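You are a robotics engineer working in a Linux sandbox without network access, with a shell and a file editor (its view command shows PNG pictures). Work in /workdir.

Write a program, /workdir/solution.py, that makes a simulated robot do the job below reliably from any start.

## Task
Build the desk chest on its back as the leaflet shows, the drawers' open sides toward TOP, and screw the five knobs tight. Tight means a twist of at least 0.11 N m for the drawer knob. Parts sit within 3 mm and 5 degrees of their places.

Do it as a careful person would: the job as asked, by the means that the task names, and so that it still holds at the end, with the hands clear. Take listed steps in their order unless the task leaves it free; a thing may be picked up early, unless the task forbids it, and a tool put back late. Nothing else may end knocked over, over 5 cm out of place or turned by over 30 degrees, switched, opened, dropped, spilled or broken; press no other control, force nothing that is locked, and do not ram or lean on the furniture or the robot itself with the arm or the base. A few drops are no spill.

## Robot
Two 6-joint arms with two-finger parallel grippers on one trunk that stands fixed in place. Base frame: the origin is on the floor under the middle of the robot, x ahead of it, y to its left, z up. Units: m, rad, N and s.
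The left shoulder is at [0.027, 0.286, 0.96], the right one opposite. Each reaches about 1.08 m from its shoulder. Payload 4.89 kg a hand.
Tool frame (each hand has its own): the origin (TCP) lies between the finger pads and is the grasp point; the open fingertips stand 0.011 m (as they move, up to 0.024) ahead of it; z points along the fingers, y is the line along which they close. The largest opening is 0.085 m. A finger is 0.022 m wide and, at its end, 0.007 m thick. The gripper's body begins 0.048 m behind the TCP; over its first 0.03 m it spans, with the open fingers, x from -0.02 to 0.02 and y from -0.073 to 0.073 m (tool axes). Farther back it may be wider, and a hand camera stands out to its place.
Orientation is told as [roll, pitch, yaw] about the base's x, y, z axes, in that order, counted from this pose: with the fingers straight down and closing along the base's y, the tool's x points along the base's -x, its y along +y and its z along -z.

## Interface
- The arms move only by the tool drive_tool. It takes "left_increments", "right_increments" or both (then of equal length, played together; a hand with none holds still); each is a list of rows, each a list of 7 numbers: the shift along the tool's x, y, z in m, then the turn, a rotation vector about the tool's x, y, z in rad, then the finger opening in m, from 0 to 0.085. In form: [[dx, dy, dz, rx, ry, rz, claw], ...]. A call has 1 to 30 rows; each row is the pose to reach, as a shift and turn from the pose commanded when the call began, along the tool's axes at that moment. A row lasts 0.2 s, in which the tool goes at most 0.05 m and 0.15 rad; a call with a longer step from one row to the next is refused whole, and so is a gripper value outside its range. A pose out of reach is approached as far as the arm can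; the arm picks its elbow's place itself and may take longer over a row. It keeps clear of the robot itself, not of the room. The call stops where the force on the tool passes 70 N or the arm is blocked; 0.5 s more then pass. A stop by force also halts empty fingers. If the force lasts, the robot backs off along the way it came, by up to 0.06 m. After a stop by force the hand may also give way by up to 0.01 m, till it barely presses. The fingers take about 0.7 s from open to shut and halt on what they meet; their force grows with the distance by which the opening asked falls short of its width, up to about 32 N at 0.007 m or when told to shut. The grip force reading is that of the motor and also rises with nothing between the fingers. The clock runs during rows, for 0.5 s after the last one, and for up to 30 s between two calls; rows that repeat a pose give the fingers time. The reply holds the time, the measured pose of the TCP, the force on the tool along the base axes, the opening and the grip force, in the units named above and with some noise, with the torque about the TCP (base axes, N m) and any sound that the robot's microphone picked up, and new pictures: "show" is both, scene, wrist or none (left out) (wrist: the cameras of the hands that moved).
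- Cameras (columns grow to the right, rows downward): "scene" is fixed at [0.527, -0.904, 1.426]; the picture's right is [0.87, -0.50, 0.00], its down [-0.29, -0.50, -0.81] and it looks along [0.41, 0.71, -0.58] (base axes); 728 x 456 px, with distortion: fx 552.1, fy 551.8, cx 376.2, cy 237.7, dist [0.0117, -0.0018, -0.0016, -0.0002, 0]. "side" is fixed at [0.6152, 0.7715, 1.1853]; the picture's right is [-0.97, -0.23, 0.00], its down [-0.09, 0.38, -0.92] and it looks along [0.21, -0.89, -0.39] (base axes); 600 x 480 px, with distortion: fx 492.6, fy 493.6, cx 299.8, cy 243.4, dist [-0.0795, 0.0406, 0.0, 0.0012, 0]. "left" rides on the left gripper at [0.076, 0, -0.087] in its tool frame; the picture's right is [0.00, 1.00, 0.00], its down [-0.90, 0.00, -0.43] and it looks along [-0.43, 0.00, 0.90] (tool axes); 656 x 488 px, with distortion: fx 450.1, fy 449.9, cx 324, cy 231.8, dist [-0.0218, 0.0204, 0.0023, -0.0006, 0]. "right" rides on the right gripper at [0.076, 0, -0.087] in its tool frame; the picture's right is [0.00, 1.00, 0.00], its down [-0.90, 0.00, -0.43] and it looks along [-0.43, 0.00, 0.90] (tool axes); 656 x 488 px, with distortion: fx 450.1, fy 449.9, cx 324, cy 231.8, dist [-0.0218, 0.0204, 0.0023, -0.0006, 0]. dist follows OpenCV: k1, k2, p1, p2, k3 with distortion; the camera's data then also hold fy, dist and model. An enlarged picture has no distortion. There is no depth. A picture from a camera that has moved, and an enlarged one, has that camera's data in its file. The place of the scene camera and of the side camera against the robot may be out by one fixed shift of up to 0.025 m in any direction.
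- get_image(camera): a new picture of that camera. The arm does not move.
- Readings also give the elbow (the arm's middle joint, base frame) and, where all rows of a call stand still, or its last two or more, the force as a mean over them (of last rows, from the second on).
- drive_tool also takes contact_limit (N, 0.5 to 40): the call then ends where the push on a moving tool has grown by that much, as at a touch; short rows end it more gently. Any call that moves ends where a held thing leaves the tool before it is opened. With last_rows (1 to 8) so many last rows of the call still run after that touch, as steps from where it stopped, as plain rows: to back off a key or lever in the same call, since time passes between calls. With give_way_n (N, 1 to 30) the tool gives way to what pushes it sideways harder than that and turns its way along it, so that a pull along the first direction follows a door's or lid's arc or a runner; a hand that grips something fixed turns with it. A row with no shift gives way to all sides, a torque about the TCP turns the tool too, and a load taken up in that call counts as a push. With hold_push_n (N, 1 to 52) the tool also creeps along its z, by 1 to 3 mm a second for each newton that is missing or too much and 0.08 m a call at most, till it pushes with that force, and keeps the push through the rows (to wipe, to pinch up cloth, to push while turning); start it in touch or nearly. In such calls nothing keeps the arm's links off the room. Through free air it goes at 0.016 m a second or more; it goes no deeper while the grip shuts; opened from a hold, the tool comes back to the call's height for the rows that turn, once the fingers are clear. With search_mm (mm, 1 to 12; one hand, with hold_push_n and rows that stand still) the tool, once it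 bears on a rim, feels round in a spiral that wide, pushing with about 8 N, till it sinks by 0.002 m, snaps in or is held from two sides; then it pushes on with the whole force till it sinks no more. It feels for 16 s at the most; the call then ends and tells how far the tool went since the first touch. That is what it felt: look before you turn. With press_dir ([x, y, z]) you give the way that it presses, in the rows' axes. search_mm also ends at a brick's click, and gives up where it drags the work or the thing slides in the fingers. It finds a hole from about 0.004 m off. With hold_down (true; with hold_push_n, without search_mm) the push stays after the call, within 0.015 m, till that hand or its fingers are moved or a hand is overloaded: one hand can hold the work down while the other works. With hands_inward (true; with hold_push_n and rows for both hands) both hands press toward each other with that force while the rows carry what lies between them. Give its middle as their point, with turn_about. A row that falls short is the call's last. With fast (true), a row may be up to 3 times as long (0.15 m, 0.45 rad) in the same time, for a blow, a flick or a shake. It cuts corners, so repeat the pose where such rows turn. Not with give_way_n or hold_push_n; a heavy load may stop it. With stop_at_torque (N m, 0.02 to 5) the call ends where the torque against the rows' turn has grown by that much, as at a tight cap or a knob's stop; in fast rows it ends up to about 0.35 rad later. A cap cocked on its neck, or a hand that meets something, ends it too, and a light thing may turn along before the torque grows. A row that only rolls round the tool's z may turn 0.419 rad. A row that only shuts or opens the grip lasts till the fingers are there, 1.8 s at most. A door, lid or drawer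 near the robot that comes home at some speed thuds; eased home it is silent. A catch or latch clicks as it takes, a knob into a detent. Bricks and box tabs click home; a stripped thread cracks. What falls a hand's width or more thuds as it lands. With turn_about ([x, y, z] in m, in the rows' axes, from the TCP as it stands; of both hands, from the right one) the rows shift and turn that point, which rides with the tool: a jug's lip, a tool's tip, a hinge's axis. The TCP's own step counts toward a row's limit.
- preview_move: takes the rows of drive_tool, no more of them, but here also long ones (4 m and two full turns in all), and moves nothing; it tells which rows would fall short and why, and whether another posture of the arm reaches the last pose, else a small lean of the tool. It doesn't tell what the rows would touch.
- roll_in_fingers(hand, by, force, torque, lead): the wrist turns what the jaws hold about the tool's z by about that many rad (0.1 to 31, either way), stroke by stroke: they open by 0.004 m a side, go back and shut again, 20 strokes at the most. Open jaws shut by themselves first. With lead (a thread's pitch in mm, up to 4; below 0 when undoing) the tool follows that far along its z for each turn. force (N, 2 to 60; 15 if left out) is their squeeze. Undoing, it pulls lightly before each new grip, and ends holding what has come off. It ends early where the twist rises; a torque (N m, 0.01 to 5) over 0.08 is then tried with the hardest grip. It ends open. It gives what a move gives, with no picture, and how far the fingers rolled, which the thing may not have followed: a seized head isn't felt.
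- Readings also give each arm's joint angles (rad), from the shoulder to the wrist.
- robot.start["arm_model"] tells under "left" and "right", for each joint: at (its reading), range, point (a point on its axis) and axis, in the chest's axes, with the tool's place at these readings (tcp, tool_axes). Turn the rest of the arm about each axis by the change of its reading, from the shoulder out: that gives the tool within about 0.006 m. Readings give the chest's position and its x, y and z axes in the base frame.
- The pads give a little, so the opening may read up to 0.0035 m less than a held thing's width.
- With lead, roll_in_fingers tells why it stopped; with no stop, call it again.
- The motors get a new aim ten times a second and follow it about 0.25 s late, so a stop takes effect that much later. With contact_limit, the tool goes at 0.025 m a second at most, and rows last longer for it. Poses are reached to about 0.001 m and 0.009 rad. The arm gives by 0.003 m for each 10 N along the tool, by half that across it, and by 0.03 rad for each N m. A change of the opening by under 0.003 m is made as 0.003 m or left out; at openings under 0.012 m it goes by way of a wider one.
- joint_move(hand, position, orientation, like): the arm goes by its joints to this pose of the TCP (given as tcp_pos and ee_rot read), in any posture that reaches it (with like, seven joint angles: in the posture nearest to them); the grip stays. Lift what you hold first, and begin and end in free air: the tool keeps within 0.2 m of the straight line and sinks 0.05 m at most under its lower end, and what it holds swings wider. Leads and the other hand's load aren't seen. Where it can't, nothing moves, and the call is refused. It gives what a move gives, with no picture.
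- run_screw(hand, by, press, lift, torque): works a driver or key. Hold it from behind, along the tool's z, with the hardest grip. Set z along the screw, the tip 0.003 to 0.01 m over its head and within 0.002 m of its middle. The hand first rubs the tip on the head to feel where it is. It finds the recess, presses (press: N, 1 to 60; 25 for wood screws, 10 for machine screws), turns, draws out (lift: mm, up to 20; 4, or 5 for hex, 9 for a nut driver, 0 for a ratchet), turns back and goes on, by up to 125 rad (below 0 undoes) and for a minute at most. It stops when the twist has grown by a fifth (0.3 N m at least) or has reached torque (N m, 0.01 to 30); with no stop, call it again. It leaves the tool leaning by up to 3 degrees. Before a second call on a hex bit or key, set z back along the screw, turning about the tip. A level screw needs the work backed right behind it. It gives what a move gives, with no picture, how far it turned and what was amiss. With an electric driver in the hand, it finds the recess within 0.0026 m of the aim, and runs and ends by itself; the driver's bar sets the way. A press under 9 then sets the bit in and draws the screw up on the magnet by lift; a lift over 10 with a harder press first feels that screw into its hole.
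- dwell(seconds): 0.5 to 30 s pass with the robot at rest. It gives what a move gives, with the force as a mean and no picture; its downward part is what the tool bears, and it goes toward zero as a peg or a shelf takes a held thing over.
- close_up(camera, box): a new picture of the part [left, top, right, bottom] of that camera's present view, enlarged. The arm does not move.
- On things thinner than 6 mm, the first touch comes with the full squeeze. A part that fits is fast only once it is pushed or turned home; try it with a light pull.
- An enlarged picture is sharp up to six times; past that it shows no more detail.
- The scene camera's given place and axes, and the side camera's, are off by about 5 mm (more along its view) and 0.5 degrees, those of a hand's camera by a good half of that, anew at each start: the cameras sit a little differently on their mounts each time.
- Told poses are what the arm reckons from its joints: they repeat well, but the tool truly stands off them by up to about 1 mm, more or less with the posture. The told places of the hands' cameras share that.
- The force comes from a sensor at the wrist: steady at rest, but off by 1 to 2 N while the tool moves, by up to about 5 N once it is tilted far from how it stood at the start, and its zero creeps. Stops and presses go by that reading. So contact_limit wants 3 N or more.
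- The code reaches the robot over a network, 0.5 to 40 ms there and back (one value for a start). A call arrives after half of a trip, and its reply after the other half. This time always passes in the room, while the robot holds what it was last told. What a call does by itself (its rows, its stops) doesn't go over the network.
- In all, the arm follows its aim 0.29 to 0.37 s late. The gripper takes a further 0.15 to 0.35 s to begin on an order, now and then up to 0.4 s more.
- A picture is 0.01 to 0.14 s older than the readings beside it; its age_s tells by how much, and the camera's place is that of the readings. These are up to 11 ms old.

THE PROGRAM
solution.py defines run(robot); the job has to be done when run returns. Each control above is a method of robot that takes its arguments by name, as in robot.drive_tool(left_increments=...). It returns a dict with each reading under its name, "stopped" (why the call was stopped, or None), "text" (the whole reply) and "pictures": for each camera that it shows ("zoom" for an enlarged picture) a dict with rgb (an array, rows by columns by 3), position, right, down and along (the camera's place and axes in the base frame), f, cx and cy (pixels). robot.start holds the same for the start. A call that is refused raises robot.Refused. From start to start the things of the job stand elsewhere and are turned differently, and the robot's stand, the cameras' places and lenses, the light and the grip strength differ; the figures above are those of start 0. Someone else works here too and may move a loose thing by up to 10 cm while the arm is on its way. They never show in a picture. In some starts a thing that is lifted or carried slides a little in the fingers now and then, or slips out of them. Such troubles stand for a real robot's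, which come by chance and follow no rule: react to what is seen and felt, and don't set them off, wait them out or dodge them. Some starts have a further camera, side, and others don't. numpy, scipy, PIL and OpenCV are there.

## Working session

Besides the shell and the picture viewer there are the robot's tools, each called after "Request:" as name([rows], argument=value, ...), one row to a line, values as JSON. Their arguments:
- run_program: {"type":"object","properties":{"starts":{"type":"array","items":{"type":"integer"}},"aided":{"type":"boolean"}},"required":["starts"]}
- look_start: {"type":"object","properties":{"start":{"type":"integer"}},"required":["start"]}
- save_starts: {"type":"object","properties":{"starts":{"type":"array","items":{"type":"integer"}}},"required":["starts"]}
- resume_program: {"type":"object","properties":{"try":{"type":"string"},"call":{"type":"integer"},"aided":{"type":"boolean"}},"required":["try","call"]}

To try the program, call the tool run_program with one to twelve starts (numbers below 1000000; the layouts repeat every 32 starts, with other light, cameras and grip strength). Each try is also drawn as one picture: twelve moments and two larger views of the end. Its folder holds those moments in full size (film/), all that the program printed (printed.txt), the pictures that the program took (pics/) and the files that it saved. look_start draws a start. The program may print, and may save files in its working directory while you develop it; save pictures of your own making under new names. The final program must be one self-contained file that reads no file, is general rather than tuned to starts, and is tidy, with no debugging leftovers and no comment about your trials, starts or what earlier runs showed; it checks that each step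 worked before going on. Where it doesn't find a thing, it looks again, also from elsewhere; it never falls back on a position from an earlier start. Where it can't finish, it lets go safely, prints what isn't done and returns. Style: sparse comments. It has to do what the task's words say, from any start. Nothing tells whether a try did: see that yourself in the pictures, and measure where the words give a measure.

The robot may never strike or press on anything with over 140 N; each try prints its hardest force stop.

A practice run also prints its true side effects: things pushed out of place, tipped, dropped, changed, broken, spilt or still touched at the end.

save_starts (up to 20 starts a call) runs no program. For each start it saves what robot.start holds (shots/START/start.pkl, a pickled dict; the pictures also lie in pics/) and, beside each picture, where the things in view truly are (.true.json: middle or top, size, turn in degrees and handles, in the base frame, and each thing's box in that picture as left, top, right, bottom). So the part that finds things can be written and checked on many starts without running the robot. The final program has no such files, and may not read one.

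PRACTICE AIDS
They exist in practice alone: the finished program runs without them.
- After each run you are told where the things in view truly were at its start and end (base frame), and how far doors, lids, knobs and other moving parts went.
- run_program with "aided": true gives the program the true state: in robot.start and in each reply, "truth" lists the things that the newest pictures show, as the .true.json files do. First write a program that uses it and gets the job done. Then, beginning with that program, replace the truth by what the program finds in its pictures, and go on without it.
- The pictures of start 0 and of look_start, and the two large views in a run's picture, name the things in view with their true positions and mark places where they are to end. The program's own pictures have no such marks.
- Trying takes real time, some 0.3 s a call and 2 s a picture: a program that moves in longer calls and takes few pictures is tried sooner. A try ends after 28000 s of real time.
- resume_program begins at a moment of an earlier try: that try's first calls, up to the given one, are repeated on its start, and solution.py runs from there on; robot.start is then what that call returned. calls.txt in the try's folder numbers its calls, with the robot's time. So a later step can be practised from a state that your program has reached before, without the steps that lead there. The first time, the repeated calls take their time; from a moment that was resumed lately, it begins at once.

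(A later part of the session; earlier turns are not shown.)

```bash
cd /workdir; cat src/a_base.py src/d_arm.py src/e_station.py
```

```text
"""Builds the desk chest on its back: carcass, drawers, knobs.

All work is planned in the frame of the station: origin on the bench under the middle of the back
panel's grooves, x from TOP toward the feet, z up. Each arm measures that frame for itself.
Poses are 4 x 4 matrices; most functions also take stacks of them.
"""
import itertools
import math
from collections import namedtuple
from functools import cached_property, lru_cache, partial

import cv2
import numpy as np
from scipy.optimize import least_squares
from scipy.sparse import csr_matrix
from scipy.sparse.csgraph import dijkstra
from scipy.spatial.transform import Rotation

PI = math.pi
X, Y, Z = np.eye(3)
DOWN = np.diag([-1.0, 1.0, -1.0, 1.0])
OPEN = 0.085
inv = np.linalg.inv
norm = np.linalg.norm


class Trouble(Exception):
    """A step did not work."""


class Dropped(Trouble):
    """The load has left the fingers."""


# ---------------------------------------------------------------- geometry

def vectors(*parts):
    return np.stack(np.broadcast_arrays(*parts), -1).astype(float)


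def table(*columns):
    """All combinations of the values, one to a row."""
    return np.stack(np.meshgrid(*columns, indexing="ij"), -1).reshape(-1, len(columns))


def unit(v):
    return v / np.maximum(norm(v, axis=-1, keepdims=True), 1e-12)


def frame(position=(0, 0, 0), turn=(0, 0, 0)):
    position, turn = np.broadcast_arrays(position, turn)
    T = np.zeros(turn.shape[:-1] + (4, 4))
    T[..., :3, :3] = Rotation.from_rotvec(np.array(turn, float).reshape(-1, 3)).as_matrix().reshape(T[..., :3, :3].shape)
    T[..., :3, 3], T[..., 3, 3] = position, 1
    return T


def upright(position, yaw=0.0):
    return frame(position, vectors(0, 0, yaw))


def tool(position, yaw=0.0, pitch=0.0, roll=0.0):
    """A pose of the tool. Pitch tilts it about the closing line; below 0 the camera goes down."""
    return upright(position, yaw) @ frame(turn=vectors(0, pitch, 0)) @ frame(turn=vectors(roll, 0, 0)) @ DOWN


def turn_of(T):
    return Rotation.from_matrix(T[..., :3, :3].reshape(-1, 3, 3)).as_rotvec().reshape(T[..., 0, :3].shape)


def place(T):
    return T[..., :3, 3]


def shifted(T, x=0.0, y=0.0, z=0.0):
    return frame(vectors(x, y, z)) @ T


def turned(T, turn, about):
    return frame(about, turn) @ frame(-np.asarray(about)) @ T


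def carry(T, points):
    points = np.asarray(points, float)
    return points @ np.swapaxes(T[..., :3, :3], -1, -2) + (T[..., None, :3, 3] if points.ndim > 1 else place(T))


def wrap(angle):
    return (angle + PI) % (2 * PI) - PI


def yaw_of(T):
    """The part of a pose's turn that is about the upright."""
    return math.atan2(T[1, 0] - T[0, 1], T[0, 0] + T[1, 1])


def between(start, end, step, swing, turns=0):
    """Poses along a straight line, without its start; the yaw goes the short way, plus some whole turns."""
    yaw = yaw_of(end @ inv(start)) + 2 * PI * turns
    tilt, shift = turn_of(upright(0 * Z, -yaw) @ end @ inv(start)), place(end) - place(start)
    count = max(1, math.ceil(max(norm(shift) / step, math.hypot(yaw, norm(tilt)) / swing) - 0.01))
    shares = np.arange(1, count + 1) / count
    poses = upright(0 * Z, shares * yaw) @ frame(turn=shares[:, None] * tilt) @ start
    poses[:, :3, 3] = place(start) + shares[:, None] * shift
    return poses


Box = namedtuple("Box", "pose half")


def block(x, y, z):
    low, high = np.transpose([x, y, z])
    return Box(frame((low + high) / 2), (high - low) / 2)


def corners(box):
    return carry(box.pose, table((-1, 1), (-1, 1), (-1, 1)) * box.half)


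def clearance(centres, radii, boxes, far=0.06):
    """The least distance of each set of balls from the boxes; below 0 where they overlap."""
    sets = centres.reshape(-1, *centres.shape[-2:])
    least, reach = np.full(len(sets), far), np.reshape(radii, (-1, 1)) + far
    low, high = (sets - reach).min(1), (sets + reach).max(1)
    for box in boxes:
        extent = abs(box.pose[:3, :3]) @ box.half
        near = np.all((place(box.pose) + extent > low) & (place(box.pose) - extent < high), 1)
        if near.any():
            x, y, z = abs(box.pose[:3, :3].T @ (sets[near] - place(box.pose)).reshape(-1, 3).T) - box.half[:, None]
            distance = np.sqrt(sum(np.maximum(v, 0) ** 2 for v in (x, y, z))) + np.minimum(np.maximum(np.maximum(x, y), z), 0)
            least[near] = np.minimum(least[near], (distance.reshape(-1, sets.shape[1]) - radii).min(1))
    return least.reshape(centres.shape[:-2])


def headroom(centres, radii, boxes, margin, step=0.005, most=0.3):
    """How far each set of balls has to rise to clear the boxes by the margin."""
    rise, low = np.zeros(len(centres)), np.arange(len(centres))
    while len(low):
        short = margin - clearance(centres[low] + rise[low, None, None] * Z, radii, boxes, margin)
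        rise[low] += np.maximum(short, step) * (short > 1e-4)
        low = low[(short > 1e-4) & (rise[low] <= most)]
    return rise


def ray_hits(box, eye, rays):
    """How many lengths of each ray it takes from the eye to the box."""
    origin, rays = (eye - place(box.pose)) @ box.pose[:3, :3], rays @ box.pose[:3, :3] + 1e-12
    one, other = (box.half - origin) / rays, (-box.half - origin) / rays
    enters, leaves = np.minimum(one, other).max(-1), np.maximum(one, other).min(-1)
    return np.where((enters < leaves) & (leaves > 0), enters, np.inf)


def level_grid(centre, reach, step):
    """Points on a level plane; the rows go along x, the columns along y."""
    x, y = (np.arange(-round(r / step), round(r / step) + 1) * step for r in np.broadcast_to(reach, 2))
    return vectors(x[:, None], y, 0) + centre


def fingertip(gap):
    """How far the fingertips stand ahead of the TCP."""
    return 0.024 - 0.013 * (gap / OPEN) ** 2


def hand_balls(gap, slack=0.0):
    """Centres and radii of balls that fill the hand as it shuts by the slack to the gap; the fingers come first."""
    tip, pad = fingertip(gap), np.minimum(gap + slack, OPEN) / 2
    knuckle = tip - 0.089 - 0.1 * gap
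    pairs = [(0.0075, pad + 0.0035, tip - 0.0035, 0.0035), (0.0045, pad + 0.007, tip - 0.013, 0.007),
             (0.0045, pad + 0.007, tip - 0.025, 0.007), (0.007, pad + 0.010, tip - 0.042, 0.009),
             (0.004, pad + 0.023, tip - 0.049, 0.008), (0.012, pad / 2 + 0.0125, tip / 2 - 0.061, 0.007)]
    finger = [(sign * x, y, z, r) for x, y, z, r in pairs for sign in (-1, 1)]
    finger += [(0, pad / 2 + 0.040, (tip - 0.049 + knuckle) / 2, 0.011), (0, 0.057, knuckle, 0.012)]
    body = [(0.008, 0, -0.060, 0.012), (-0.008, 0, -0.060, 0.012), (0, 0, -0.125, 0.044), (0, 0, -0.175, 0.046),
            (-0.045, 0, -0.098, 0.026), (0.087, 0, -0.097, 0.022)]
    balls = finger + [(x, -y, z, r) for x, y, z, r in finger] + body
    return np.stack([vectors(x + 0 * pad, y, z) for x, y, z, _ in balls], -2), np.array([ball[3] for ball in balls])


# ---------------------------------------------------------------- the arms

UPPER_ARM, FOREARM = 0.425, 0.392
SLACK = 0.010  # the least by which the fingers open wider than what they take
GIVE = 0.00045  # of the arm, for each newton
SENSOR = 0.145  # behind the TCP; the moment about it is free of the force's noise
BLANKET = block((-0.6, 0.6), (-0.9, 0.9), (-0.1, 0.1))  # an empty hand travels over all that may stand on the bench
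DETOURS = [(0, 0), (-0.04, 0), (-0.1, 0), (-0.2, 0), (-0.3, 0), (-0.1, 0.1), (-0.1, -0.1), (0, 0.1), (0, -0.1), (0.06, 0)]


def camera_pose(target, distance, heading, dip):
    """The pose of the tool from which its camera looks at the target."""
    along = np.array([math.cos(heading) * math.cos(dip), math.sin(heading) * math.cos(dip), -math.sin(dip)])
    return tool(target - along * distance, heading, dip + 0.444 - PI / 2) @ frame((-0.076, 0, 0.087))


def backed(T, by=0.05):
    return T @ frame(-by * Z)


class Arm:
    """Hold is the pose of the tool in the frame of its load; failed lists poses at which a step did not work."""

    def __init__(self, robot, name):
        self.robot, self.name = robot, name
        self.side = 1 if name == "left" else -1
        self.shoulder = np.array([0.06, 0.42 * self.side, 0.96])
        self.station, self.mount, self.cast = frame((0.85, 0, 0.74)), np.eye(4), np.zeros(2)
        self.claw, self.failed, self.squints, self.balks = OPEN, [], [], 0
        self.load = self.hold = self.width = None
        self.read(robot.start)
        self.aim, self.camera = self.told, inv(self.told) @ told_pose(robot.start["pictures"][name])

    def read(self, reply):
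        self.reply = reply
        self.told = tool(reply[self.name + "_tcp_pos"], *reply[self.name + "_ee_rot"][::-1])
        self.force = self.station[:3, :3].T @ reply[self.name + "_force"]
        self.moment = self.station[:3, :3].T @ reply[self.name + "_moment"]
        self.wrist_moment = self.moment + np.cross(SENSOR * self.pose[:3, 2], self.force)
        self.gap = reply[self.name + "_opening"]

    @property
    def pose(self):
        return inv(self.station) @ self.told

    @property
    def goal(self):
        return inv(self.station) @ self.aim

    @property
    def base(self):
        return carry(inv(self.station), self.shoulder)

    def heading(self, point):
        return math.atan2(point[1] - self.base[1], point[0] - self.base[0])

    def posture(self, T):
        """The reach to spare (-1 where a joint is out of its range), the last joint's angle, the wrist's three joints."""
        T = self.station @ T
        wrist = place(T) - 0.242 * T[..., :3, 2] - self.shoulder
        offset = self.side * np.arcsin(0.134 / np.maximum(norm(wrist[..., :2], axis=-1), 0.2))
        azimuth = np.arctan2(wrist[..., 1], wrist[..., 0]) + offset
        across = vectors(-np.sin(azimuth), np.cos(azimuth), 0)
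        link = np.cross(T[..., :3, 2], across)
        spin = np.arctan2(*(-np.sum(T[..., :3, k] * link, -1) for k in (1, 0)))
        knee = wrist - 0.1 * unit(link)
        joints = np.stack([wrist, knee, knee + self.side * 0.134 * across], -2)
        reach = norm(joints[..., 2, :], axis=-1)
        toward_forearm = self.side * np.sum(T[..., :3, 2] * across, -1)
        to_knee, to_wrist = (np.arctan2(np.cross(v, across)[..., 2], v[..., 2]) for v in (knee, link))
        forearm = to_knee + np.arccos(np.clip((reach ** 2 + FOREARM ** 2 - UPPER_ARM ** 2) / (2 * reach * FOREARM), -1, 1))
        in_range = (abs(toward_forearm + 0.1) < 0.8) & (abs(spin) < 2.9) & (forearm - to_wrist < 3.12)
        able = in_range & (reach > 0.297) & (self.side * wrist[..., 1] > -0.7)
        return np.where(able, UPPER_ARM + FOREARM - reach, -1), spin, carry(inv(self.station), joints + self.shoulder)

    def spare(self, T):
        return self.posture(T)[0]

    def balls(self, T, gap, slack=0.0):
        centres, radii = hand_balls(gap, slack)
        return np.concatenate([carry(T, centres), self.posture(T)[2]], -2), np.r_[radii, [0.062] * 3]

    def room(self, T, gap, boxes, slack=0.0, far=0.02):
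        return clearance(*self.balls(T, gap, slack), boxes, far)

    def drive(self, poses, claw=None, **options):
        """Runs through the poses. Tells whether a touch ended the move."""
        claws = np.broadcast_to(self.claw if claw is None else claw, len(poses))
        self.claw = claws[-1]
        for first in range(0, len(poses), 30):
            steps = inv(self.goal) @ np.array(poses[first:first + 30])
            rows = np.round(np.c_[place(steps), turn_of(steps), claws[first:first + 30]], 4)
            try:
                self.read(self.robot.drive_tool(**{self.name + "_increments": rows.tolist()}, **options))
            except self.robot.Refused as refusal:
                raise Trouble(f"a move of the {self.name} arm was refused: {refusal}") from refusal
            start, self.aim = self.aim, self.aim @ frame(rows[-1, :3], rows[-1, 3:6])
            why = self.reply["stopped"]
            if why and "as far along as the tool got" in why:
                way = unit(place(self.aim) - place(start))
                self.aim = frame(way * (way @ (place(self.told) - place(self.aim)))) @ self.aim
                return True
            if why:
                self.aim = self.told
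                if self.load and ("left the tool" in why or self.gap < self.width - 0.004):
                    self.lose_load()
                if "torque grew" in why:
                    return True
                raise Trouble(f"the {self.name} arm stopped: {why}")
        if "hold_push_n" in options:
            self.aim = shifted(self.aim, z=self.told[2, 3] - self.aim[2, 3] - GIVE * options["hold_push_n"])
        if norm(place(self.told) - place(self.aim)) > 0.02:
            self.aim, self.balks = self.told, self.balks + 1
            raise Trouble(f"the {self.name} arm fell short")
        return False

    def lose_load(self):
        thing, self.load = self.load, None
        thing.pose, thing.lost = self.pose @ inv(self.hold), True
        self.grip(self.width + SLACK)
        self.move(backed(self.goal), step=0.02)
        raise Dropped(f"a {thing.shape.name} slipped out of the fingers")

    def move(self, *poses, step=0.04, swing=0.13, stay=0, **options):
        path = [self.goal]
        for T in poses:
            path.extend(between(path[-1], T, step, swing))
        return self.drive(path[1:] + path[-1:] * stay, **options)

    def grip(self, claw):
        self.drive([self.goal], claw=min(claw, OPEN))

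    def rest(self, rows=4):
        """Stands still, for steady readings."""
        self.drive([self.goal] * rows)

    def settle(self, T, lever=0.05):
        """Moves to T and takes out what the joints fall short of it."""
        self.move(T)
        for attempt in range(5):
            miss = inv(T) @ self.pose
            if math.hypot(norm(place(miss)), lever * norm(turn_of(miss))) < 0.0008 + 0.0001 * attempt:
                break
            self.aim = self.told
            self.move(T)

    def route(self, start, end, boxes, load=None, width=OPEN):
        """A way over the boxes, or None. A load, given as points in the tool frame, is carried as low as may be.

        Tall boxes may be passed as closely as the ends of the way lie to them.
        """
        def balls(path):
            centres, radii = self.balls(path, width)
            return (centres, radii) if load is None else (np.concatenate([centres, carry(path, load)], 1), np.r_[radii, [0.004] * len(load)])

        step, margin = (0.04, 0.03) if load is None else (0.02, 0.025)
        routes, ends = [], balls(np.array([start, end]))
        berths = [([box for box in boxes if corners(box)[:, 2].max() <= 0.25] + [BLANKET] * (load is None), margin)]
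        berths += [([box], clearance(*ends, [box], margin).min() - 0.002) for box in boxes if corners(box)[:, 2].max() > 0.25]
        for (x, y), turns in itertools.product(DETOURS, (0, 1, -1)):
            stops = [start, shifted(start, x, y), shifted(end, x, y), end]
            legs = [between(a, b, step, 0.125, n) for a, b, n in zip(stops, stops[1:], (0, turns, 0))]
            path = np.concatenate([[start], *legs, [end]] if x or y else [[start], legs[1], [end]])
            if self.spare(path[1:]).min() < -0.1:
                continue
            if load is not None:
                path[:, 2, 3] = min(start[2, 3], end[2, 3])
            (centres, radii), rise = balls(path), np.zeros(len(path))
            for group, berth in berths:
                rise += headroom(centres + rise[:, None, None] * Z, radii, group, berth)
            needed = path[:, 2, 3] + rise
            needed[[0, -2]] = np.maximum(needed[[0, -2]], (start[2, 3], end[2, 3]))
            count = np.arange(len(path))
            path[:, 2, 3] = np.max(needed - 0.04 * np.maximum(abs(count[:, None] - count) - 0.5, 0), 1)
            path[-1] = end
            if self.spare(path[1:]).min() >= min(0.002, self.spare(start) - 0.003) and needed.max() < 0.75:
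                if load is None:
                    return path
                middles = carry(path, load.mean(0))
                off_bench = clearance(middles[:, None] * (1, 1, 0), 0, [BENCH]) > 0
                routes.append((np.sum(0.02 + carry(path, load)[..., 2].min(1) + off_bench), len(routes), path))
        return min(routes)[2] if routes else None

    def unwind(self):
        """Goes back by the joints to how the arm stood at the start."""
        start = {key: self.robot.start[f"{self.name}_{key}"] for key in ("tcp_pos", "ee_rot", "joint angles")}
        try:
            self.read(self.robot.joint_move(hand=self.name, position=start["tcp_pos"], orientation=start["ee_rot"], like=start["joint angles"]))
        except self.robot.Refused as refusal:
            raise Trouble(f"the {self.name} arm is stuck: {refusal}") from refusal
        finally:
            self.aim, self.balks = self.told, 0

    def travel(self, end, boxes, **options):
        if self.balks >= 3 and not self.load:
            self.unwind()
        load = (carry(inv(self.hold), self.load.shape.core), self.width) if self.load else ()
        path = self.route(self.goal, end, boxes, *load)
        if path is None:
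            raise Trouble(f"the {self.name} arm has no way to {np.round(place(end), 3)}")
        self.move(*path[int(np.allclose(path[0], self.goal)):], step=0.048, swing=0.14, **options)
        lag = inv(self.aim) @ self.told
        self.aim, self.balks = self.aim @ frame(0.3 * place(lag), 0.3 * turn_of(lag)), 0

    def look(self):
        return View(self.robot.get_image(camera=self.name)["pictures"][self.name], self)

    def watch(self, target):
        """A picture of the target from the parking place, enlarged twice and trued by the screws seen from there so far."""
        usual = self.robot.start["pictures"][self.name]
        x, y, z = carry(inv(self.pose @ self.camera), target)
        half = np.array(usual["rgb"].shape[1::-1]) // 2
        corner = np.clip(np.array([x, y]) / max(z, 0.01) * usual["f"] + half / 2, 0, half).astype(int)
        view = View(self.robot.close_up(camera=self.name, box=np.r_[corner, corner + half].tolist())["pictures"]["zoom"], self)
        self.squints += [pixel - view.project(screw) for screw in SCREWS if (pixel := find_screw(view, screw, 0.01)) is not None]
        view.middle += np.median(self.squints or [(0, 0)], 0)
        return view


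# ---------------------------------------------------------------- the station

SCREWS = np.array([(-0.0048 + a * 0.028, b * 0.1506, 0.0096) for a in (-1, 1) for b in (-1, 1)]
                  + [(0.0028 + a * 0.1041, b * 0.038, 0.0096) for a in (-1, 1) for b in (-1, 1)]
                  + [(-0.0148, 0.197, 0.0185), (-0.0148, 0.443, 0.0185), (-0.1928, 0.197, 0.0185)])


def spot_station(view):
    """Where the back panel lies between its red stops, with the rack to its left; a pose and a score."""
    step = 0.003
    grid = level_grid((0, 0, PANEL_TOP), (0.45, 0.6), step)
    seen = view.shows(grid)
    rgb = view.colours(grid)
    picture = np.dstack([np.clip(redness(rgb), -0.1, 0.3) * 3, np.log(rgb[..., 0] + 20) * 0.5]).astype(np.float32)
    picture[~seen] = np.median(picture[seen], 0)
    best = (0, None)
    for yaw in np.arange(-0.4, 0.41, 0.025):
        x, y, _ = np.moveaxis(carry(upright((0, 0, 0), -yaw), level_grid((0, 0, 0), (0.14, 0.21), step)), -1, 0)
        model = np.zeros(x.shape + (2,), np.float32)
        model[(abs(x - 0.0028) < 0.114) & (abs(y) < 0.048)] = (1, 0.15)
        model[(abs(x + 0.0048) < 0.038) & (abs(y) < 0.16)] = (1, 0.15)
        model[(abs(x - 0.0028) < 0.0935) & (abs(y) < 0.14)] = (0.35, 0.45)
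        model[(x < 0.145) & (y > 0.185)] = (1, 0)
        scores = cv2.matchTemplate(picture, model, cv2.TM_CCOEFF_NORMED)
        i, j = np.unravel_index(scores.argmax(), scores.shape)
        if scores[i, j] > best[0]:
            best = scores[i, j], upright((*grid[i + x.shape[0] // 2, j + x.shape[1] // 2, :2], 0), yaw)
    return best


def find_screw(view, spot, within):
    """The pixel of a grey screw head on red near the spot, if one shows."""
    if not view.shows(spot, 12):
        return None
    step = 0.00025
    grid = level_grid(spot, within + 0.006, step)
    red = redness(view.colours(grid))
    radius = norm(level_grid((0, 0, 0), 0.006, step), axis=-1)
    ring, head = (radius > 0.004) & (radius < 0.0058), radius < 0.0032
    scores = cv2.filter2D(red, -1, (ring / ring.sum() - head / head.sum()).astype(np.float32))
    scores[norm(grid - spot, axis=-1) > within] = 0
    if scores.max() < 0.1:
        return None
    centre = grid[np.unravel_index(scores.argmax(), scores.shape)]
    for _ in range(4):
        radius = norm(grid - centre, axis=-1)
        around = red[(radius > 0.0045) & (radius < 0.006)]
        contrast = np.median(around) - np.median(red[radius < 0.0025])
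        if around.std() >= 0.25 * contrast:
            return None
        weights = np.clip(((np.median(around) - red) / contrast - 0.25) * 2, 0, 1) * (radius < 0.005)
        centre = np.tensordot(weights, grid, 2) / weights.sum()
    return view.project(centre)


def fit_frames(arm, views, within):
    """Fits the station's pose and the camera's seat on the hand to the screws. Gives the count of good ones."""
    sightings = []
    for view in views:
        found = [(screw, find_screw(view, screw, within)) for screw in SCREWS]
        found = [pair for pair in found if pair[1] is not None]
        if found:
            sightings.append((view, *map(np.array, zip(*found))))
    if not sightings:
        return 0
    start = np.r_[place(arm.mount), turn_of(arm.mount), place(arm.station), turn_of(arm.station)]
    usual = np.r_[np.zeros(6), start[6:9], 0, 0, start[11]]
    spread = np.array([0.004] * 3 + [0.006] * 3 + [0.03, 0.03, 0.01, 0.002, 0.002, 0.05])

    def misses(p):
        camera, back = arm.camera @ frame(p[:3], p[3:6]), inv(frame(p[6:9], p[9:]))
        errors = [view.project(screws, back @ view.told @ camera) - pixels for view, screws, pixels in sightings]
        return np.r_[np.concatenate(errors).ravel(), 0.5 * (p - usual) / spread]

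    fit = least_squares(misses, start, x_scale=0.001, loss="soft_l1", f_scale=0.5)
    arm.mount, arm.station = frame(fit.x[:3], fit.x[3:6]), frame(fit.x[6:9], fit.x[9:])
    for view in views:
        view.locate(arm)
    return int(np.sum(norm(fit.fun[:-12].reshape(-1, 2), axis=1) < 1))


def colour_cast(views):
    """The hues of the bare back panel. Where its red is too bright for the camera, the darker rack tells it."""
    panel, rack = (np.median(np.concatenate([view.colours(points)[view.shows(points)] for view in views]), 0)
                   for points in (level_grid(PANEL_TOP * Z, (0.07, 0.1), 0.02), level_grid((-0.1, 0.197, RACK_TOP), (0.08, 0), 0.01)))
    red, yellow = views[0].hues(panel)
    return np.array([max(red, views[0].hues(rack)[0] - 0.44) if panel[0] > 250 else red, yellow])
```

```bash
cd /workdir; cat src/f_plan.py src/g_bench.py
```

```text
# ---------------------------------------------------------------- holds and plans

PAD = table(np.linspace(-0.009, 0.009, 5), 0, -np.arange(0.0015, 0.036, 0.004))
QUARTER_TURNS = frame(turn=PI / 2 * np.array([0 * X, X, -X, Y, -Y, 2 * X]))
EXTRA_MOVE, LIFT = 1.0, 0.018

Grip = namedtuple("Grip", "arm pose hold width tool")
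Plan = namedtuple("Plan", "cost take put seat", defaults=(None,))


class Holds(namedtuple("Holds", "pose width lever cost")):
    """Poses of the tool on a shape; the lever leads from the pads to the shape's middle, in the tool's axes."""

    def some(self, index):
        return Holds(*(field[index] for field in self))

    def varied(self, costs, count):
        """The cheapest holds, none much like another."""
        costs, chosen = costs.copy(), []
        while len(chosen) < count and costs.min() < np.inf:
            chosen.append(costs.argmin())
            costs[norm(self.pose - self.pose[chosen[-1]], axis=1) @ (2, 0, 6, 60) < 1] = np.inf
        return np.array(chosen, int)


def holds_at(poses, width, touches, costs):
    levers = -np.einsum("...j,...jk->...k", touches, poses[:, :3, :3])
    return Holds(poses, np.full(len(poses), width), levers, costs + np.zeros(len(poses)))


def pinches(shape, box, axis):
    """The holds with the pads on the two faces of the box that lie across the axis."""
    axes = box.pose.copy()
    axes[:3, :3] = np.roll(axes[:3, :3], 1 - axis, 1)
    half = np.roll(box.half, 1 - axis)
    width, steps = 2 * half[1], np.clip(half / 5, 0.002, 0.02)
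    u, v = (step * np.arange(-n, n + 1) for step, n in zip(steps[::2], ((half + 0.008) // steps)[::2]))
    u, v, angle, flip = table(u, v, np.arange(48) * PI / 24, (0, PI)).T
    tips = axes @ frame(vectors(u, 0, v), vectors(0, angle, 0)) @ upright(0 * Z, flip)
    centres, radii = hand_balls(width, SLACK)
    tips = tips[clearance(carry(backed(tips, fingertip(width)), centres), radii, shape.solids, 0.01) > 0.002]
    touching = [clearance(carry(tips, PAD + way * (half[1] - 0.001) * Y)[..., None, :], 0, shape.solids, 0.001) < 0 for way in (-1, 1)]
    share = np.sqrt(touching[0].mean(1) * touching[1].mean(1))
    keep = share > 0.06
    weights = (touching[0] | touching[1])[keep, :, None]
    touches = np.sum(carry(tips[keep], PAD) * weights, 1) / weights.sum(1)
    return holds_at(backed(tips[keep], fingertip(width)), width, touches, 0.15 / share[keep] + 0.5 * (box is not shape.body))


def stud_holds():
    """A corner of each pad on the stud of a drawer."""
    yaw, pitch = table(np.arange(24) * PI / 12, np.r_[-11:-3, 4:12] / 10).T
    corner = vectors(0.0025 * (1 / np.tan(pitch) - np.tan(pitch)), 0, DRAWER_HEIGHT / 2 + 0.001)
    poses = upright(0 * Z, yaw) @ tool(corner, 0, pitch) @ frame(vectors(0.011 * np.sign(pitch), 0, -fingertip(0.006)))
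    return holds_at(poses, 0.006, DRAWER_HEIGHT / 2 * Z, 2)


def knob_holds():
    """Holds on the head; those that cost less than 0.4 are deep and central enough to screw with."""
    pitch, height, aside, bite = table(np.arange(-31, 32) / 10, (0.0035, 0.0015), (-0.003, 0, 0.003), (0.004, 0.006, 0.0085, 0.011)).T
    poses = tool(height[:, None] * Z, 0, pitch) @ frame(vectors(aside, 0, bite - fingertip(KNOB_WIDTH)))
    return holds_at(poses, KNOB_WIDTH, 0.0035 * Z, 60 * (0.011 - bite) + 0.5 * ((aside != 0) | (height < 0.003)))


@lru_cache
def holds_of(shape):
    if shape is KNOB:
        return knob_holds()
    groups = [pinches(shape, shape.body, axis) for axis in range(3) if 2 * shape.body.half[axis] < OPEN - SLACK]
    if shape in DRAWERS:
        groups += [pinches(shape, wall, wall.half.argmin()) for wall in shape.solids[:-1] if wall.half.argmin() != 1] + [stud_holds()]
    return Holds(*map(np.concatenate, zip(*groups)))


def effort(tools, levers, room):
    """The cost of a tilted hand, a low camera, a load off its middle and little room."""
    overhang = norm(np.einsum("...jk,...k->...j", tools[..., :2, :3], levers), axis=-1)
    tilt = np.arccos(np.clip(-tools[..., 2, 2], -1, 1))
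    costs = tilt ** 2 + np.minimum(tools[..., 2, 0], 0) ** 2 + 150 * overhang ** 2 + 0.0012 / np.clip(room, 0.001, 0.02)
    return np.where(room > 0.0012, costs, np.inf)


@lru_cache
def rests_of(shape):
    """The poses in which the shape can be set down, and what each hold costs in each of them on an open bench."""
    holds, poses, costs = holds_of(shape), [], []
    centres, radii = hand_balls(holds.width, SLACK)
    for turn in QUARTER_TURNS:
        size = abs(turn[:3, :3]) @ shape.body.half
        T = shifted(turn, z=size[2])
        if size[2] < 12 * size.min() and min(corners(box)[:, 2].min() for box in shape.boxes(T)) > -0.001:
            tools = T @ holds.pose
            room = np.min(carry(tools, centres)[..., 2] - radii, 1)
            poses.append(T)
            costs.append(effort(tools, holds.lever, room * (tools[:, 2, 2] < -0.25)) + 0.04 * size[2] / size.min())
    return np.array(poses), np.array(costs)


def raised(tools, by):
    return shifted(tools, z=np.maximum(by, 0.16 - tools[..., 2, 3]))


def leaning(tools, lean):
    """The tool's poses on a board that is tipped toward the robot, to be within reach."""
    tipped = frame(turn=-lean * Y) @ tools
    tipped[..., :3, 3] = place(tools) - 0.04 * lean * X
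    return tipped


def strain(arm, tools, holds, boxes, lift=0.0, fall=0.0):
    """What it costs the arm to work at each pose; the load may be let go as far over its place as it may fall."""
    costs = np.full(tools.shape[:-2], np.inf)
    at = np.array(np.nonzero(tools[..., 2, 2] < 0.1))
    T = tools[tuple(at)]
    spare = np.minimum.reduce([arm.spare(T), arm.spare(raised(backed(T), 0)), arm.spare(shifted(T, z=lift))])
    at, T, spare = at[:, spare > 0.005], T[spare > 0.005], spare[spare > 0.005]
    centres, radii = arm.balls(T, holds.width[at[-1]], SLACK)
    rise = headroom(centres, radii, boxes, 0.003, 0.004, fall) if fall > 0.004 else np.zeros(len(T))
    room = clearance(centres + rise[:, None, None] * Z, radii, boxes, 0.02) * (rise <= fall)
    shun = sum(3 * (norm(T - tried, axis=1) @ (1, 0, 3, 50) < 1) for tried in arm.failed)
    costs[tuple(at)] = effort(T, holds.lever[at[-1]], room) + 0.004 / spare + 0.02 * arm.posture(T)[1] ** 2 + 8 * rise + shun
    return costs


def approach(grip, boxes):
    """The pose behind a grip to which the open hand can come straight down."""
    poses = np.array([backed(grip.tool, by) for by in (0.05, 0.06, 0.07, 0.08)])
    room = grip.arm.room(shifted(poses[:, None], z=np.arange(0, 0.15, 0.01)), grip.width, boxes, 0.02).min(1)
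    return poses[np.argmax(np.minimum(room, 0.007) - (grip.arm.spare(poses) < 0.002))]


def ready(shape, T):
    """Drawers and knobs go in only from where they stand upright, as only then are they seen well enough."""
    return T[..., 2, 2] > (0.97 if shape is KNOB or shape in DRAWERS else -2)


class Planner:
    """Chooses how to get a thing into one of the seats: at once, or by way of a free spot."""

    def __init__(self, bench, thing, seats):
        self.bench, self.thing, self.seats = bench, thing, seats
        self.shape, self.holds, self.boxes = thing.shape, holds_of(thing.shape), bench.boxes(thing)
        self.takes = {arm: self.ways_to_take(arm) for arm in bench.arms}
        self.puts = {arm: np.array([self.put_costs(arm, seat) + 0.3 * rank for rank, seat in enumerate(seats)]) for arm in bench.arms}

    def ways_to_take(self, arm):
        """For each hold: the cost, the thing's pose in the likeness that suits best, and the tool's pose."""
        poses = self.thing.pose @ (SPINS if self.shape is KNOB else self.shape.turns)
        tools = poses[:, None] @ self.holds.pose
        turned_over = 0.5 * (np.arange(len(poses))[:, None] > 0) * (self.shape is not KNOB)
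        costs = strain(arm, tools, self.holds, self.boxes, 0.04) + turned_over
        if self.shape in BOARDS and abs(self.thing.pose[0, 1]) > 0.95:
            for lean in np.arange(0.04, 0.3, 0.03):
                if costs.min() > 2 + 20 * lean:
                    tipped = leaning(poses[:, None] @ self.holds.pose, lean)
                    others = strain(arm, tipped, self.holds, self.boxes, 0.04) + turned_over + 20 * lean
                    tools[others < costs], costs = tipped[others < costs], np.minimum(others, costs)
        best = costs.argmin(0), np.arange(costs.shape[1])
        return costs[best] + self.holds.cost, poses[best[0]], tools[best]

    def put_costs(self, arm, seat):
        if self.shape is not KNOB:
            tools = seat.pose @ self.holds.pose
            costs = strain(arm, tools, self.holds, self.boxes, self.shape.guide + 0.025, self.shape.guide / 3)
            slack_grip = 160 * self.shape.body.half.max() * self.holds.cost ** 2
            return np.where((tools[:, 2, 2] < -0.4) & (self.holds.width > 0.008), costs + slack_grip, np.inf)
        costs = np.full(len(self.holds.cost), np.inf)
        for k in np.nonzero((self.holds.cost < 0.4) & (self.holds.pose[:, 2, 2] < -0.69) & (self.holds.pose[:, 0, 2] >= 0))[0]:
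            low, high = sweep(arm, seat.pose, self.holds.pose[k], self.boxes)
            if high - low > 1.2:
                costs[k] = 1.5 / (high - low)
        return costs

    def take(self, arm, k):
        _, poses, tools = self.takes[arm]
        return Grip(arm, poses[k], self.holds.pose[k], self.holds.width[k], tools[k])

    def grip_at(self, arm, k, pose):
        return Grip(arm, pose, self.holds.pose[k], self.holds.width[k], pose @ self.holds.pose[k])

    def direct(self):
        for arm in self.bench.arms:
            costs = self.takes[arm][0] + self.puts[arm]
            n, k = np.unravel_index(costs.argmin(), costs.shape)
            if self.thing.sure and ready(self.shape, self.thing.pose):
                yield Plan(costs[n, k], self.take(arm, k), self.grip_at(arm, k, self.seats[n].pose), self.seats[n])

    def by_way_of_bench(self):
        holds, (rests, rest_costs) = self.holds, rests_of(self.shape)
        puts = {arm: costs.min(0) + holds.cost for arm, costs in self.puts.items()}
        to_come = np.full(len(rests), 20.0)

        def onward(n, put):
            """What it costs to go on from a rest with each hold: into the seat or by another rest."""
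            others = np.delete(rest_costs + to_come[:, None], n, 0).min(0) + holds.cost + EXTRA_MOVE
            return np.minimum(others, put) if ready(self.shape, rests[n]) else others

        for n in 4 * list(range(len(rests))):
            to_come[n] = min(20, np.min(rest_costs[n] + onward(n, np.minimum(*puts.values()))))
        options = [(self.takes[arm][0] + rest_costs[n] + to_come[n], arm, n) for arm in self.bench.arms for n in range(len(rests))]
        for hoped, arm, n in sorted(options, key=lambda option: option[0].min())[:4]:
            first = holds.varied(hoped, 5)
            poses, costs = self.bench.free_spots(self.thing, rests[n])
            if not len(first) or not len(poses):
                continue
            costs = costs[:, None] + strain(arm, poses[:, None] @ holds.pose[first], holds.some(first), self.boxes, 0.04) + self.takes[arm][0][first]
            poses, costs = poses[costs.min(1) < np.inf], costs[costs.min(1) < np.inf]
            after = np.full(len(poses), 30.0)
            for other, put in puts.items():
                later = onward(n, put)
                second = holds.varied(rest_costs[n] + later, 8)
                if len(second):
                    again = strain(other, poses[:, None] @ holds.pose[second], holds.some(second), self.boxes, 0.04) + later[second]
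                    after = np.minimum(after, again.min(1))
            if len(poses):
                costs += after[:, None] + EXTRA_MOVE
                spot, k = np.unravel_index(costs.argmin(), costs.shape)
                yield Plan(costs[spot, k], self.take(arm, first[k]), self.grip_at(arm, first[k], poses[spot]))

    def passable(self, plan):
        """Whether the hand has a way to the thing, and on with it."""
        take, arm = plan.take, plan.take.arm
        over = shifted(plan.put.pose, z=0.025 + self.shape.guide * bool(plan.seat))
        if self.shape is KNOB and plan.seat:
            over = upright(place(over), arm.heading(place(over)))
        if (arm.route(arm.goal, approach(take, self.bench.boxes()), self.bench.boxes()) is None or
                arm.route(shifted(take.tool, z=LIFT), over @ take.hold, self.boxes, carry(inv(take.hold), self.shape.core), take.width) is None):
            arm.failed.append(take.tool)
            return False
        return True

    def best(self, aside=False):
        plans = [] if aside else list(self.direct())
        if not any(plan.cost < 4 for plan in plans):
            plans += self.by_way_of_bench()
        return min((plan for plan in plans if plan.cost < np.inf), key=lambda plan: plan.cost, default=None)


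def plan_move(bench, thing, seats, aside):
    for _ in range(6):
        planner = Planner(bench, thing, seats)
        plan = planner.best(aside)
        if plan is None or planner.passable(plan):
            return plan
    return None


def sweep(arm, seat, hold, boxes):
    """The widest range of yaws through which the hand can turn a knob that sits there."""
    yaws = arm.heading(place(seat)) + np.arange(-2.55, 2.56, 0.15)
    tools = upright(place(seat), yaws) @ hold
    free = (np.minimum(arm.spare(tools), arm.spare(shifted(tools, z=0.03))) > 0.01) & (arm.room(tools, KNOB_WIDTH, boxes, SLACK) > 0.002)
    run = max((list(run) for able, run in itertools.groupby(range(len(yaws)), free.__getitem__) if able), key=len, default=[0])
    return yaws[run[0]], yaws[run[-1]]


# ---------------------------------------------------------------- what is where

class Seat:
    def __init__(self, name, shape, x, y, yaw=0.0, turn=0):
        self.name, self.shape = name, shape
        self.pose = upright((x, y, RIM + shape.height / 2 * (1 if shape is KNOB else -1)), yaw) @ HALF_TURNS[turn]


class Thing:
    """While it is lost, its pose only tells where to begin the search. A drawer is sure once its open side was seen."""

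    def __init__(self, seats, pose, lost=False):
        self.shape, self.seats, self.seat, self.misses = seats[0].shape, seats, None, 0
        self.found_at(pose)
        self.lost = lost

    def found_at(self, pose):
        self.pose, self.lost, self.sure = pose, False, self.shape not in DRAWERS


CELLS = [(WIDE, 0.026, 0.061), (WIDE, 0.026, -0.061), (SMALL, -0.037, 0.081), (SMALL, -0.037, 0), (SMALL, -0.037, -0.081)]
STEPS = [
    [Seat("right side", SIDE, 0, -0.1235), Seat("left side", SIDE, 0, 0.1235, turn=1)],
    [Seat("floor", FLOOR, 0.0575, 0, PI / 2), Seat("top", TOP, -0.0685, 0, PI / 2), Seat("shelf", SHELF, -0.0055, 0, PI / 2)],
    [Seat("right divider", DIVIDER, -0.037, -0.0405), Seat("left divider", DIVIDER, -0.037, 0.0405),
     Seat("lower divider", DIVIDER, 0.026, 0)],
    [Seat("right foot", FOOT, 0.0865, -0.1235), Seat("left foot", FOOT, 0.0865, 0.1235)],
    [Seat(f"drawer {k}", shape, x, y, -PI / 2) for k, (shape, x, y) in enumerate(CELLS, 1)],
    [Seat(f"knob {k}", KNOB, x, y) for k, (_, x, y) in enumerate(CELLS, 1)],
]
RACK_SLOTS = [(-0.1095, 0.365), (-0.1095, 0.420), (0.011, 0.320), (0.061, 0.320), (0.111, 0.320),
              (-0.064, 0.206), (-0.064, 0.258), (-0.064, 0.310), (-0.159, 0.225), (-0.159, 0.295)]
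LOOSE_AREA = np.array([0.03, -0.22, 0]), (0.3, 0.42)
SURVEY = [(-0.08, -0.05, 0.3, 1.3), (0.08, -0.15, 0.5, 1.25), (-0.02, -0.42, 0, 1.3), (0.12, -0.42, -0.3, 1.1), (0, -0.25, -0.7, 1.15)]
ROUND = [(0, 1.45), (-0.55, 0.9), (-1.1, 1.2), (0, 0.85), (0.55, 1.15), (1.1, 0.9), (1.5, 1.25)]
WALL = block((0.36, 0.45), (-0.9, 0.9), (0, 0.8))


class Bench:
    """The two arms, and what is known to stand on the bench."""

    def __init__(self, robot):
        self.arms = self.left, self.right = Arm(robot, "left"), Arm(robot, "right")
        self.parked, self.leaflet, self.things, self.reserved = None, None, [], []
        for seat, (x, y) in zip(itertools.chain(*STEPS), RACK_SLOTS):
            self.things.append(Thing([seat], frame((x, y, 0.004 + seat.shape.height / 2) - place(seat.pose)) @ seat.pose))
        for step in STEPS[-2:]:
            self.things += [Thing([other for other in step if other.shape is seat.shape], frame(LOOSE_AREA[0]), True) for seat in step]

    def known(self, but=None):
        things = [(thing.shape, thing.pose) for thing in self.things if not thing.lost and thing is not but]
        return things + ([] if self.leaflet is None else [(LEAFLET, self.leaflet)])

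    def boxes(self, but=None):
        unseen = [block((0.14, 0.4), (-0.65, 0.65), (0, 0.26))] if self.leaflet is None else []
        return FIXTURES + [WALL] + unseen + [box for shape, T in self.known(but) for box in shape.boxes(T)]

    def lost(self):
        return sorted((thing for thing in self.things if thing.lost), key=lambda thing: -norm(thing.shape.body.half))

    def free_spots(self, thing, rest):
        """Poses on the open bench for a thing that lies as in rest, and what each costs."""
        x, y, yaw = table(np.arange(-0.2, 0.11, 0.025), np.arange(-0.56, 0.56, 0.04), np.arange(8) * PI / 4).T
        poses = upright(vectors(x, y, 0), yaw) @ rest
        points = carry(poses, thing.shape.core)
        room = clearance(points, 0.004, self.boxes(thing)[1:] + self.reserved, 0.07)
        inside = np.min(BENCH.half[:2] - abs(points[..., :2] - place(BENCH.pose)[:2]), (1, 2))
        way = sum(norm(place(poses) - place(T), axis=1) for T in (thing.pose, thing.pose, thing.seats[0].pose))
        way += 6 * (norm(poses - thing.pose, axis=1) @ (1, 1, 1, 10) < 1)
        free = (room > 0.012) & (inside > 0.04)
        return poses[free], 0.015 / room[free] + (0.1 if thing.shape is KNOB else 0.03) / inside[free] + 0.5 * way[free]

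    def park(self, arm):
        """Takes the hand out of the way, to where its camera overlooks the station."""
        x, y, z = carry(inv(arm.station), arm.shoulder + (0.47, 0.03 * arm.side, 0.08))
        arm.travel(tool((x, y, z), math.atan2(-y, -x), -0.7), self.boxes(), claw=OPEN, stay=2)

    def clear_for(self, arm):
        other = self.left if arm is self.right else self.right
        if other is not self.parked:
            self.park(other)
            other.watch(0.08 * Y)
        self.parked = other
        return arm

    def nearer(self, point):
        return self.clear_for(min(self.arms, key=lambda arm: norm(point - arm.base) + 0.1 * (arm is self.parked)))

    def look(self, arm, target, distance, swing, dip, screens=()):
        """A view from about the wanted direction, or from the nearest one that is in reach and open; if there is one."""
        tries = table((0, 0.3, -0.3, 0.6, -0.6, 1, -1), (0, -0.15, 0.15, -0.3, 0.3, -0.45), (0, 0.05, 0.1, 0.2, 0.3))
        poses = np.array([camera_pose(target, distance + extra, arm.heading(target) + swing + aside, dip + steeper)
                          for aside, steeper, extra in tries])
        rays = carry(poses, (0.076, 0, -0.087)) - target
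        costs = abs(tries) @ (1, 2, 4) + 1.5 * np.any([ray_hits(box, target, rays) < 1 for box in screens], 0)
        boxes = self.boxes()
        able = (arm.spare(poses) > 0.015) & (arm.room(poses, OPEN, boxes + [BLANKET], far=0.04) > 0.03)
        for T in poses[able][np.argsort(costs[able], kind="stable")]:
            if arm.route(arm.goal, T, boxes) is not None:
                arm.travel(T, boxes, claw=OPEN, stay=2)
                return [arm.look()]
        return []

    def look_round(self, centre, distance, sides, thing=None):
        arm = self.nearer(centre)
        screens = [box for shape, T in self.known(thing) for box in shape.boxes(T)] if thing else ()
        return [view for swing, dip in sides for view in self.look(arm, centre, distance, swing, dip, screens)]

    def locate_station(self, arm):
        """Finds the station, then measures it and the hand's camera from many sides. Gives the views."""
        self.clear_for(arm)
        for view in (view for y in (0, 0.15, -0.15, 0.3, -0.3) for view in self.look(arm, y * Y, 0.6, -arm.heading(y * Y), 1.15)):
            score, found = spot_station(view)
            if score > 0.5:
                arm.station = arm.station @ found
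                break
        else:
            raise Trouble("the back panel is not to be seen")
        views, good, middle = [], 0, np.array([-0.02, 0.04 + 0.06 * arm.side, PANEL_TOP])
        for farther in (0, 0.04):
            for swing, dip, distance in ((0, 1.1, 0.36), (0.6, 0.85, 0.42), (1.2, 1.25, 0.3), (0.5, 1.5, 0.28), (-0.1, 0.8, 0.36),
                                         (-0.5, 1.45, 0.4), (-1.2, 1.2, 0.3), (-0.7, 0.9, 0.34)):
                views += self.look(arm, middle, distance + farther, swing, dip)
                good = fit_frames(arm, views, 0.015 if good < 10 else 0.008)
            if fit_frames(arm, views, 0.004) >= 28:
                arm.cast, arm.squints = colour_cast(views), []
                return views
        raise Trouble("the screws of the jig are not to be seen")

    def check(self, thing, views):
        """Fits a thing's pose anew. If the views show that it is not there, it counts as lost."""
        scene, shape = Scene(views, self.known(thing)), thing.shape
        if scene.tally(shape.edges, thing.pose)[1] > 0.08:
            T = scene.knob_at(place(thing.pose)) if shape is KNOB and not thing.seat else scene.refine(shape, thing.pose)
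            thing.lost = scene.score(shape, T) < (0.3 if thing.seat else 0.37)
            if thing.seat and (thing.lost or not sits(T, thing.seat)):
                thing.seat = None
            if not thing.lost and not thing.seat:
                thing.pose = T
        return not thing.lost

    def locate_stud(self, arm, seat):
        """The foot of the stud over a cell, if its drawer is home."""
        front, eyes, studs = place(seat.pose) * (1, 1, 0) + RIM * Z, [], []
        for view in (view for swing in (-0.5, 0.5, 0, 1, -1) for view in self.look(arm, front, 0.22, swing, 1.1)):
            stud = find_stud(view, front)
            if stud is not None:
                eyes.append(view.eye)
                studs.append(stud)
                slopes = (np.array(eyes) - studs)[:, :2] / (np.array(eyes) - studs)[:, 2:]
                slopes -= slopes.mean(0)
                if norm(slopes) > 0.2:
                    rise = -np.sum(slopes * (np.array(studs) - front)[:, :2]) / np.sum(slopes ** 2)
                    if abs(rise) < 0.0025:
                        return np.mean(studs, 0)
        return None

    def confirm(self, thing, seat):
        """Looks whether the thing is home in the seat, and notes it."""
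        thing.seat, thing.pose, before = seat, seat.pose, thing.pose
        top = place(seat.pose) * (1, 1, 0) + RIM * Z
        if thing.shape not in DRAWERS:
            self.check(thing, self.look_round(top, 0.2 + norm(thing.shape.body.half), [(-0.5, 1.0), (0.5, 1.0)]))
        elif self.locate_stud(self.nearer(top), seat) is None:
            thing.seat = None
        if not thing.seat and thing.pose is seat.pose:
            thing.pose = before
        return bool(thing.seat)

    def study(self, thing):
        """Looks closely at a thing before it is taken; for a drawer, until its open side is clear."""
        shape, views = thing.shape, []
        target = place(thing.pose) + 0.6 * (abs(thing.pose[2, :3]) @ shape.body.half) * Z
        ahead = self.nearer(target).heading(target)
        first = np.clip(wrap(2 * (math.atan2(thing.pose[1, 1], thing.pose[0, 1]) - ahead)) / 2, -0.9, 0.9)
        distance = 0.2 + norm(shape.body.half)
        for sides in [(first, 0.9), (first - math.copysign(1, first), 1.1)], [(first, 0.7)], [(1.2, 0.8)], [(-1.2, 0.8)]:
            views += self.look_round(target, distance, sides, thing)
            if not self.check(thing, views):
                raise Trouble(f"a {shape.name} is no longer where it was")
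            if shape not in DRAWERS or not ready(shape, thing.pose):
                return
            scene = Scene(views, self.known(thing))
            votes = scene.open_side(shape, thing.pose)
            if votes >= 2 - thing.sure or votes <= -2:
                thing.pose, thing.sure = scene.refine(shape, thing.pose @ HALF_TURNS[0 if votes > 0 else 3]), True
                return
        if not thing.sure:
            thing.pose = scene.variant(shape, thing.pose)

    def survey(self):
        """Looks over the loose drawers and knobs, and finds those that stand on the bench."""
        arm = self.clear_for(self.right)
        views = [view for x, y, heading, dip in SURVEY
                 for view in self.look(arm, np.array([x, y, 0]), 0.5, heading - arm.heading((x, y)), dip)]
        for thing in self.things[len(RACK_SLOTS):]:
            if not thing.lost and not thing.seat:
                self.check(thing, views)
        for shape in (WIDE, SMALL, KNOB):
            missing, scene = [thing for thing in self.lost() if thing.shape is shape], Scene(views, self.known())
            if missing:
                if shape is KNOB:
                    poses = map(scene.knob_at, scene.brass_spots(*LOOSE_AREA, 0.02))
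                else:
                    poses = [scene.variant(shape, scene.refine(shape, T)) for T in scene.standing_drawers(shape, *LOOSE_AREA)]
                for score, T in scene.ranked(shape, poses):
                    if missing and score > (0.45 if shape is KNOB else 0.55) and Scene([], self.known()).fits(shape, T):
                        missing.pop().found_at(T)

    def search(self, views, centre):
        """Searches the views for what is lost, and makes sure of it from close by."""
        for thing in self.lost():
            for score, T in Scene(views, self.known()).search(thing.shape, centre, 0.17)[:1]:
                if score > 0.35:
                    size = norm(thing.shape.body.half)
                    scene = Scene(self.look_round(place(T), 0.2 + size, ROUND[::2], thing), self.known())
                    score, T = max([(scene.score(thing.shape, T), T)] + scene.search(thing.shape, place(T), 0.03 + size), key=lambda pair: pair[0])
                    if score > (0.44 if norm(place(T - thing.pose)[:2]) < 0.1 else 0.5):
                        thing.found_at(T)

    def review(self, centre):
        """Looks at a place from many sides, checks what should be there and searches for what is lost."""
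        centre = np.array([*centre[:2], 0.03])
        views = self.look_round(centre, 0.38, ROUND)
        self.search(views, centre)
        firm = any(thing.seat and thing.shape in BOARDS for thing in self.things)
        near = [thing for thing in self.things
                if not (thing.lost or firm and thing.seat) and norm(place(thing.pose) - centre) < 0.25]
        if not all([self.check(thing, views) for thing in near]):
            self.search(views, centre)

    def find_lost(self):
        """Searches the whole bench, beginning where the thing was last seen."""
        if any(thing.shape is KNOB or thing.shape in DRAWERS for thing in self.lost()):
            self.survey()
        for thing in self.lost():
            centres = table((-0.12, 0.1), np.arange(-0.5, 0.51, 0.2), 0)
            for centre in [place(thing.pose), *sorted(centres, key=lambda centre: norm(centre - place(thing.pose)))]:
                if thing.lost:
                    self.review(centre)


def sits(T, seat):
    """Whether a thing at T is home."""
    miss = inv(seat.pose) @ T
    swing = math.acos(min(1, miss[2, 2])) if seat.shape is KNOB else norm(turn_of(miss))
    return norm(place(miss)) < 0.003 and swing < (0.3 if seat.shape is KNOB else 0.07)


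def guided(thing, seat):
    """Whether the thing is on its way into the seat."""
    misses = inv(seat.pose) @ thing.pose @ (SPINS if seat.shape is KNOB else seat.shape.turns)
    depth = 0.0075 if seat.shape is KNOB else max(seat.shape.guide - 0.004, 0.0025)
    return any(norm(miss[:2, 3]) < 0.005 and abs(miss[2, 3]) < depth and norm(turn_of(miss)) < 0.15 for miss in misses)
```

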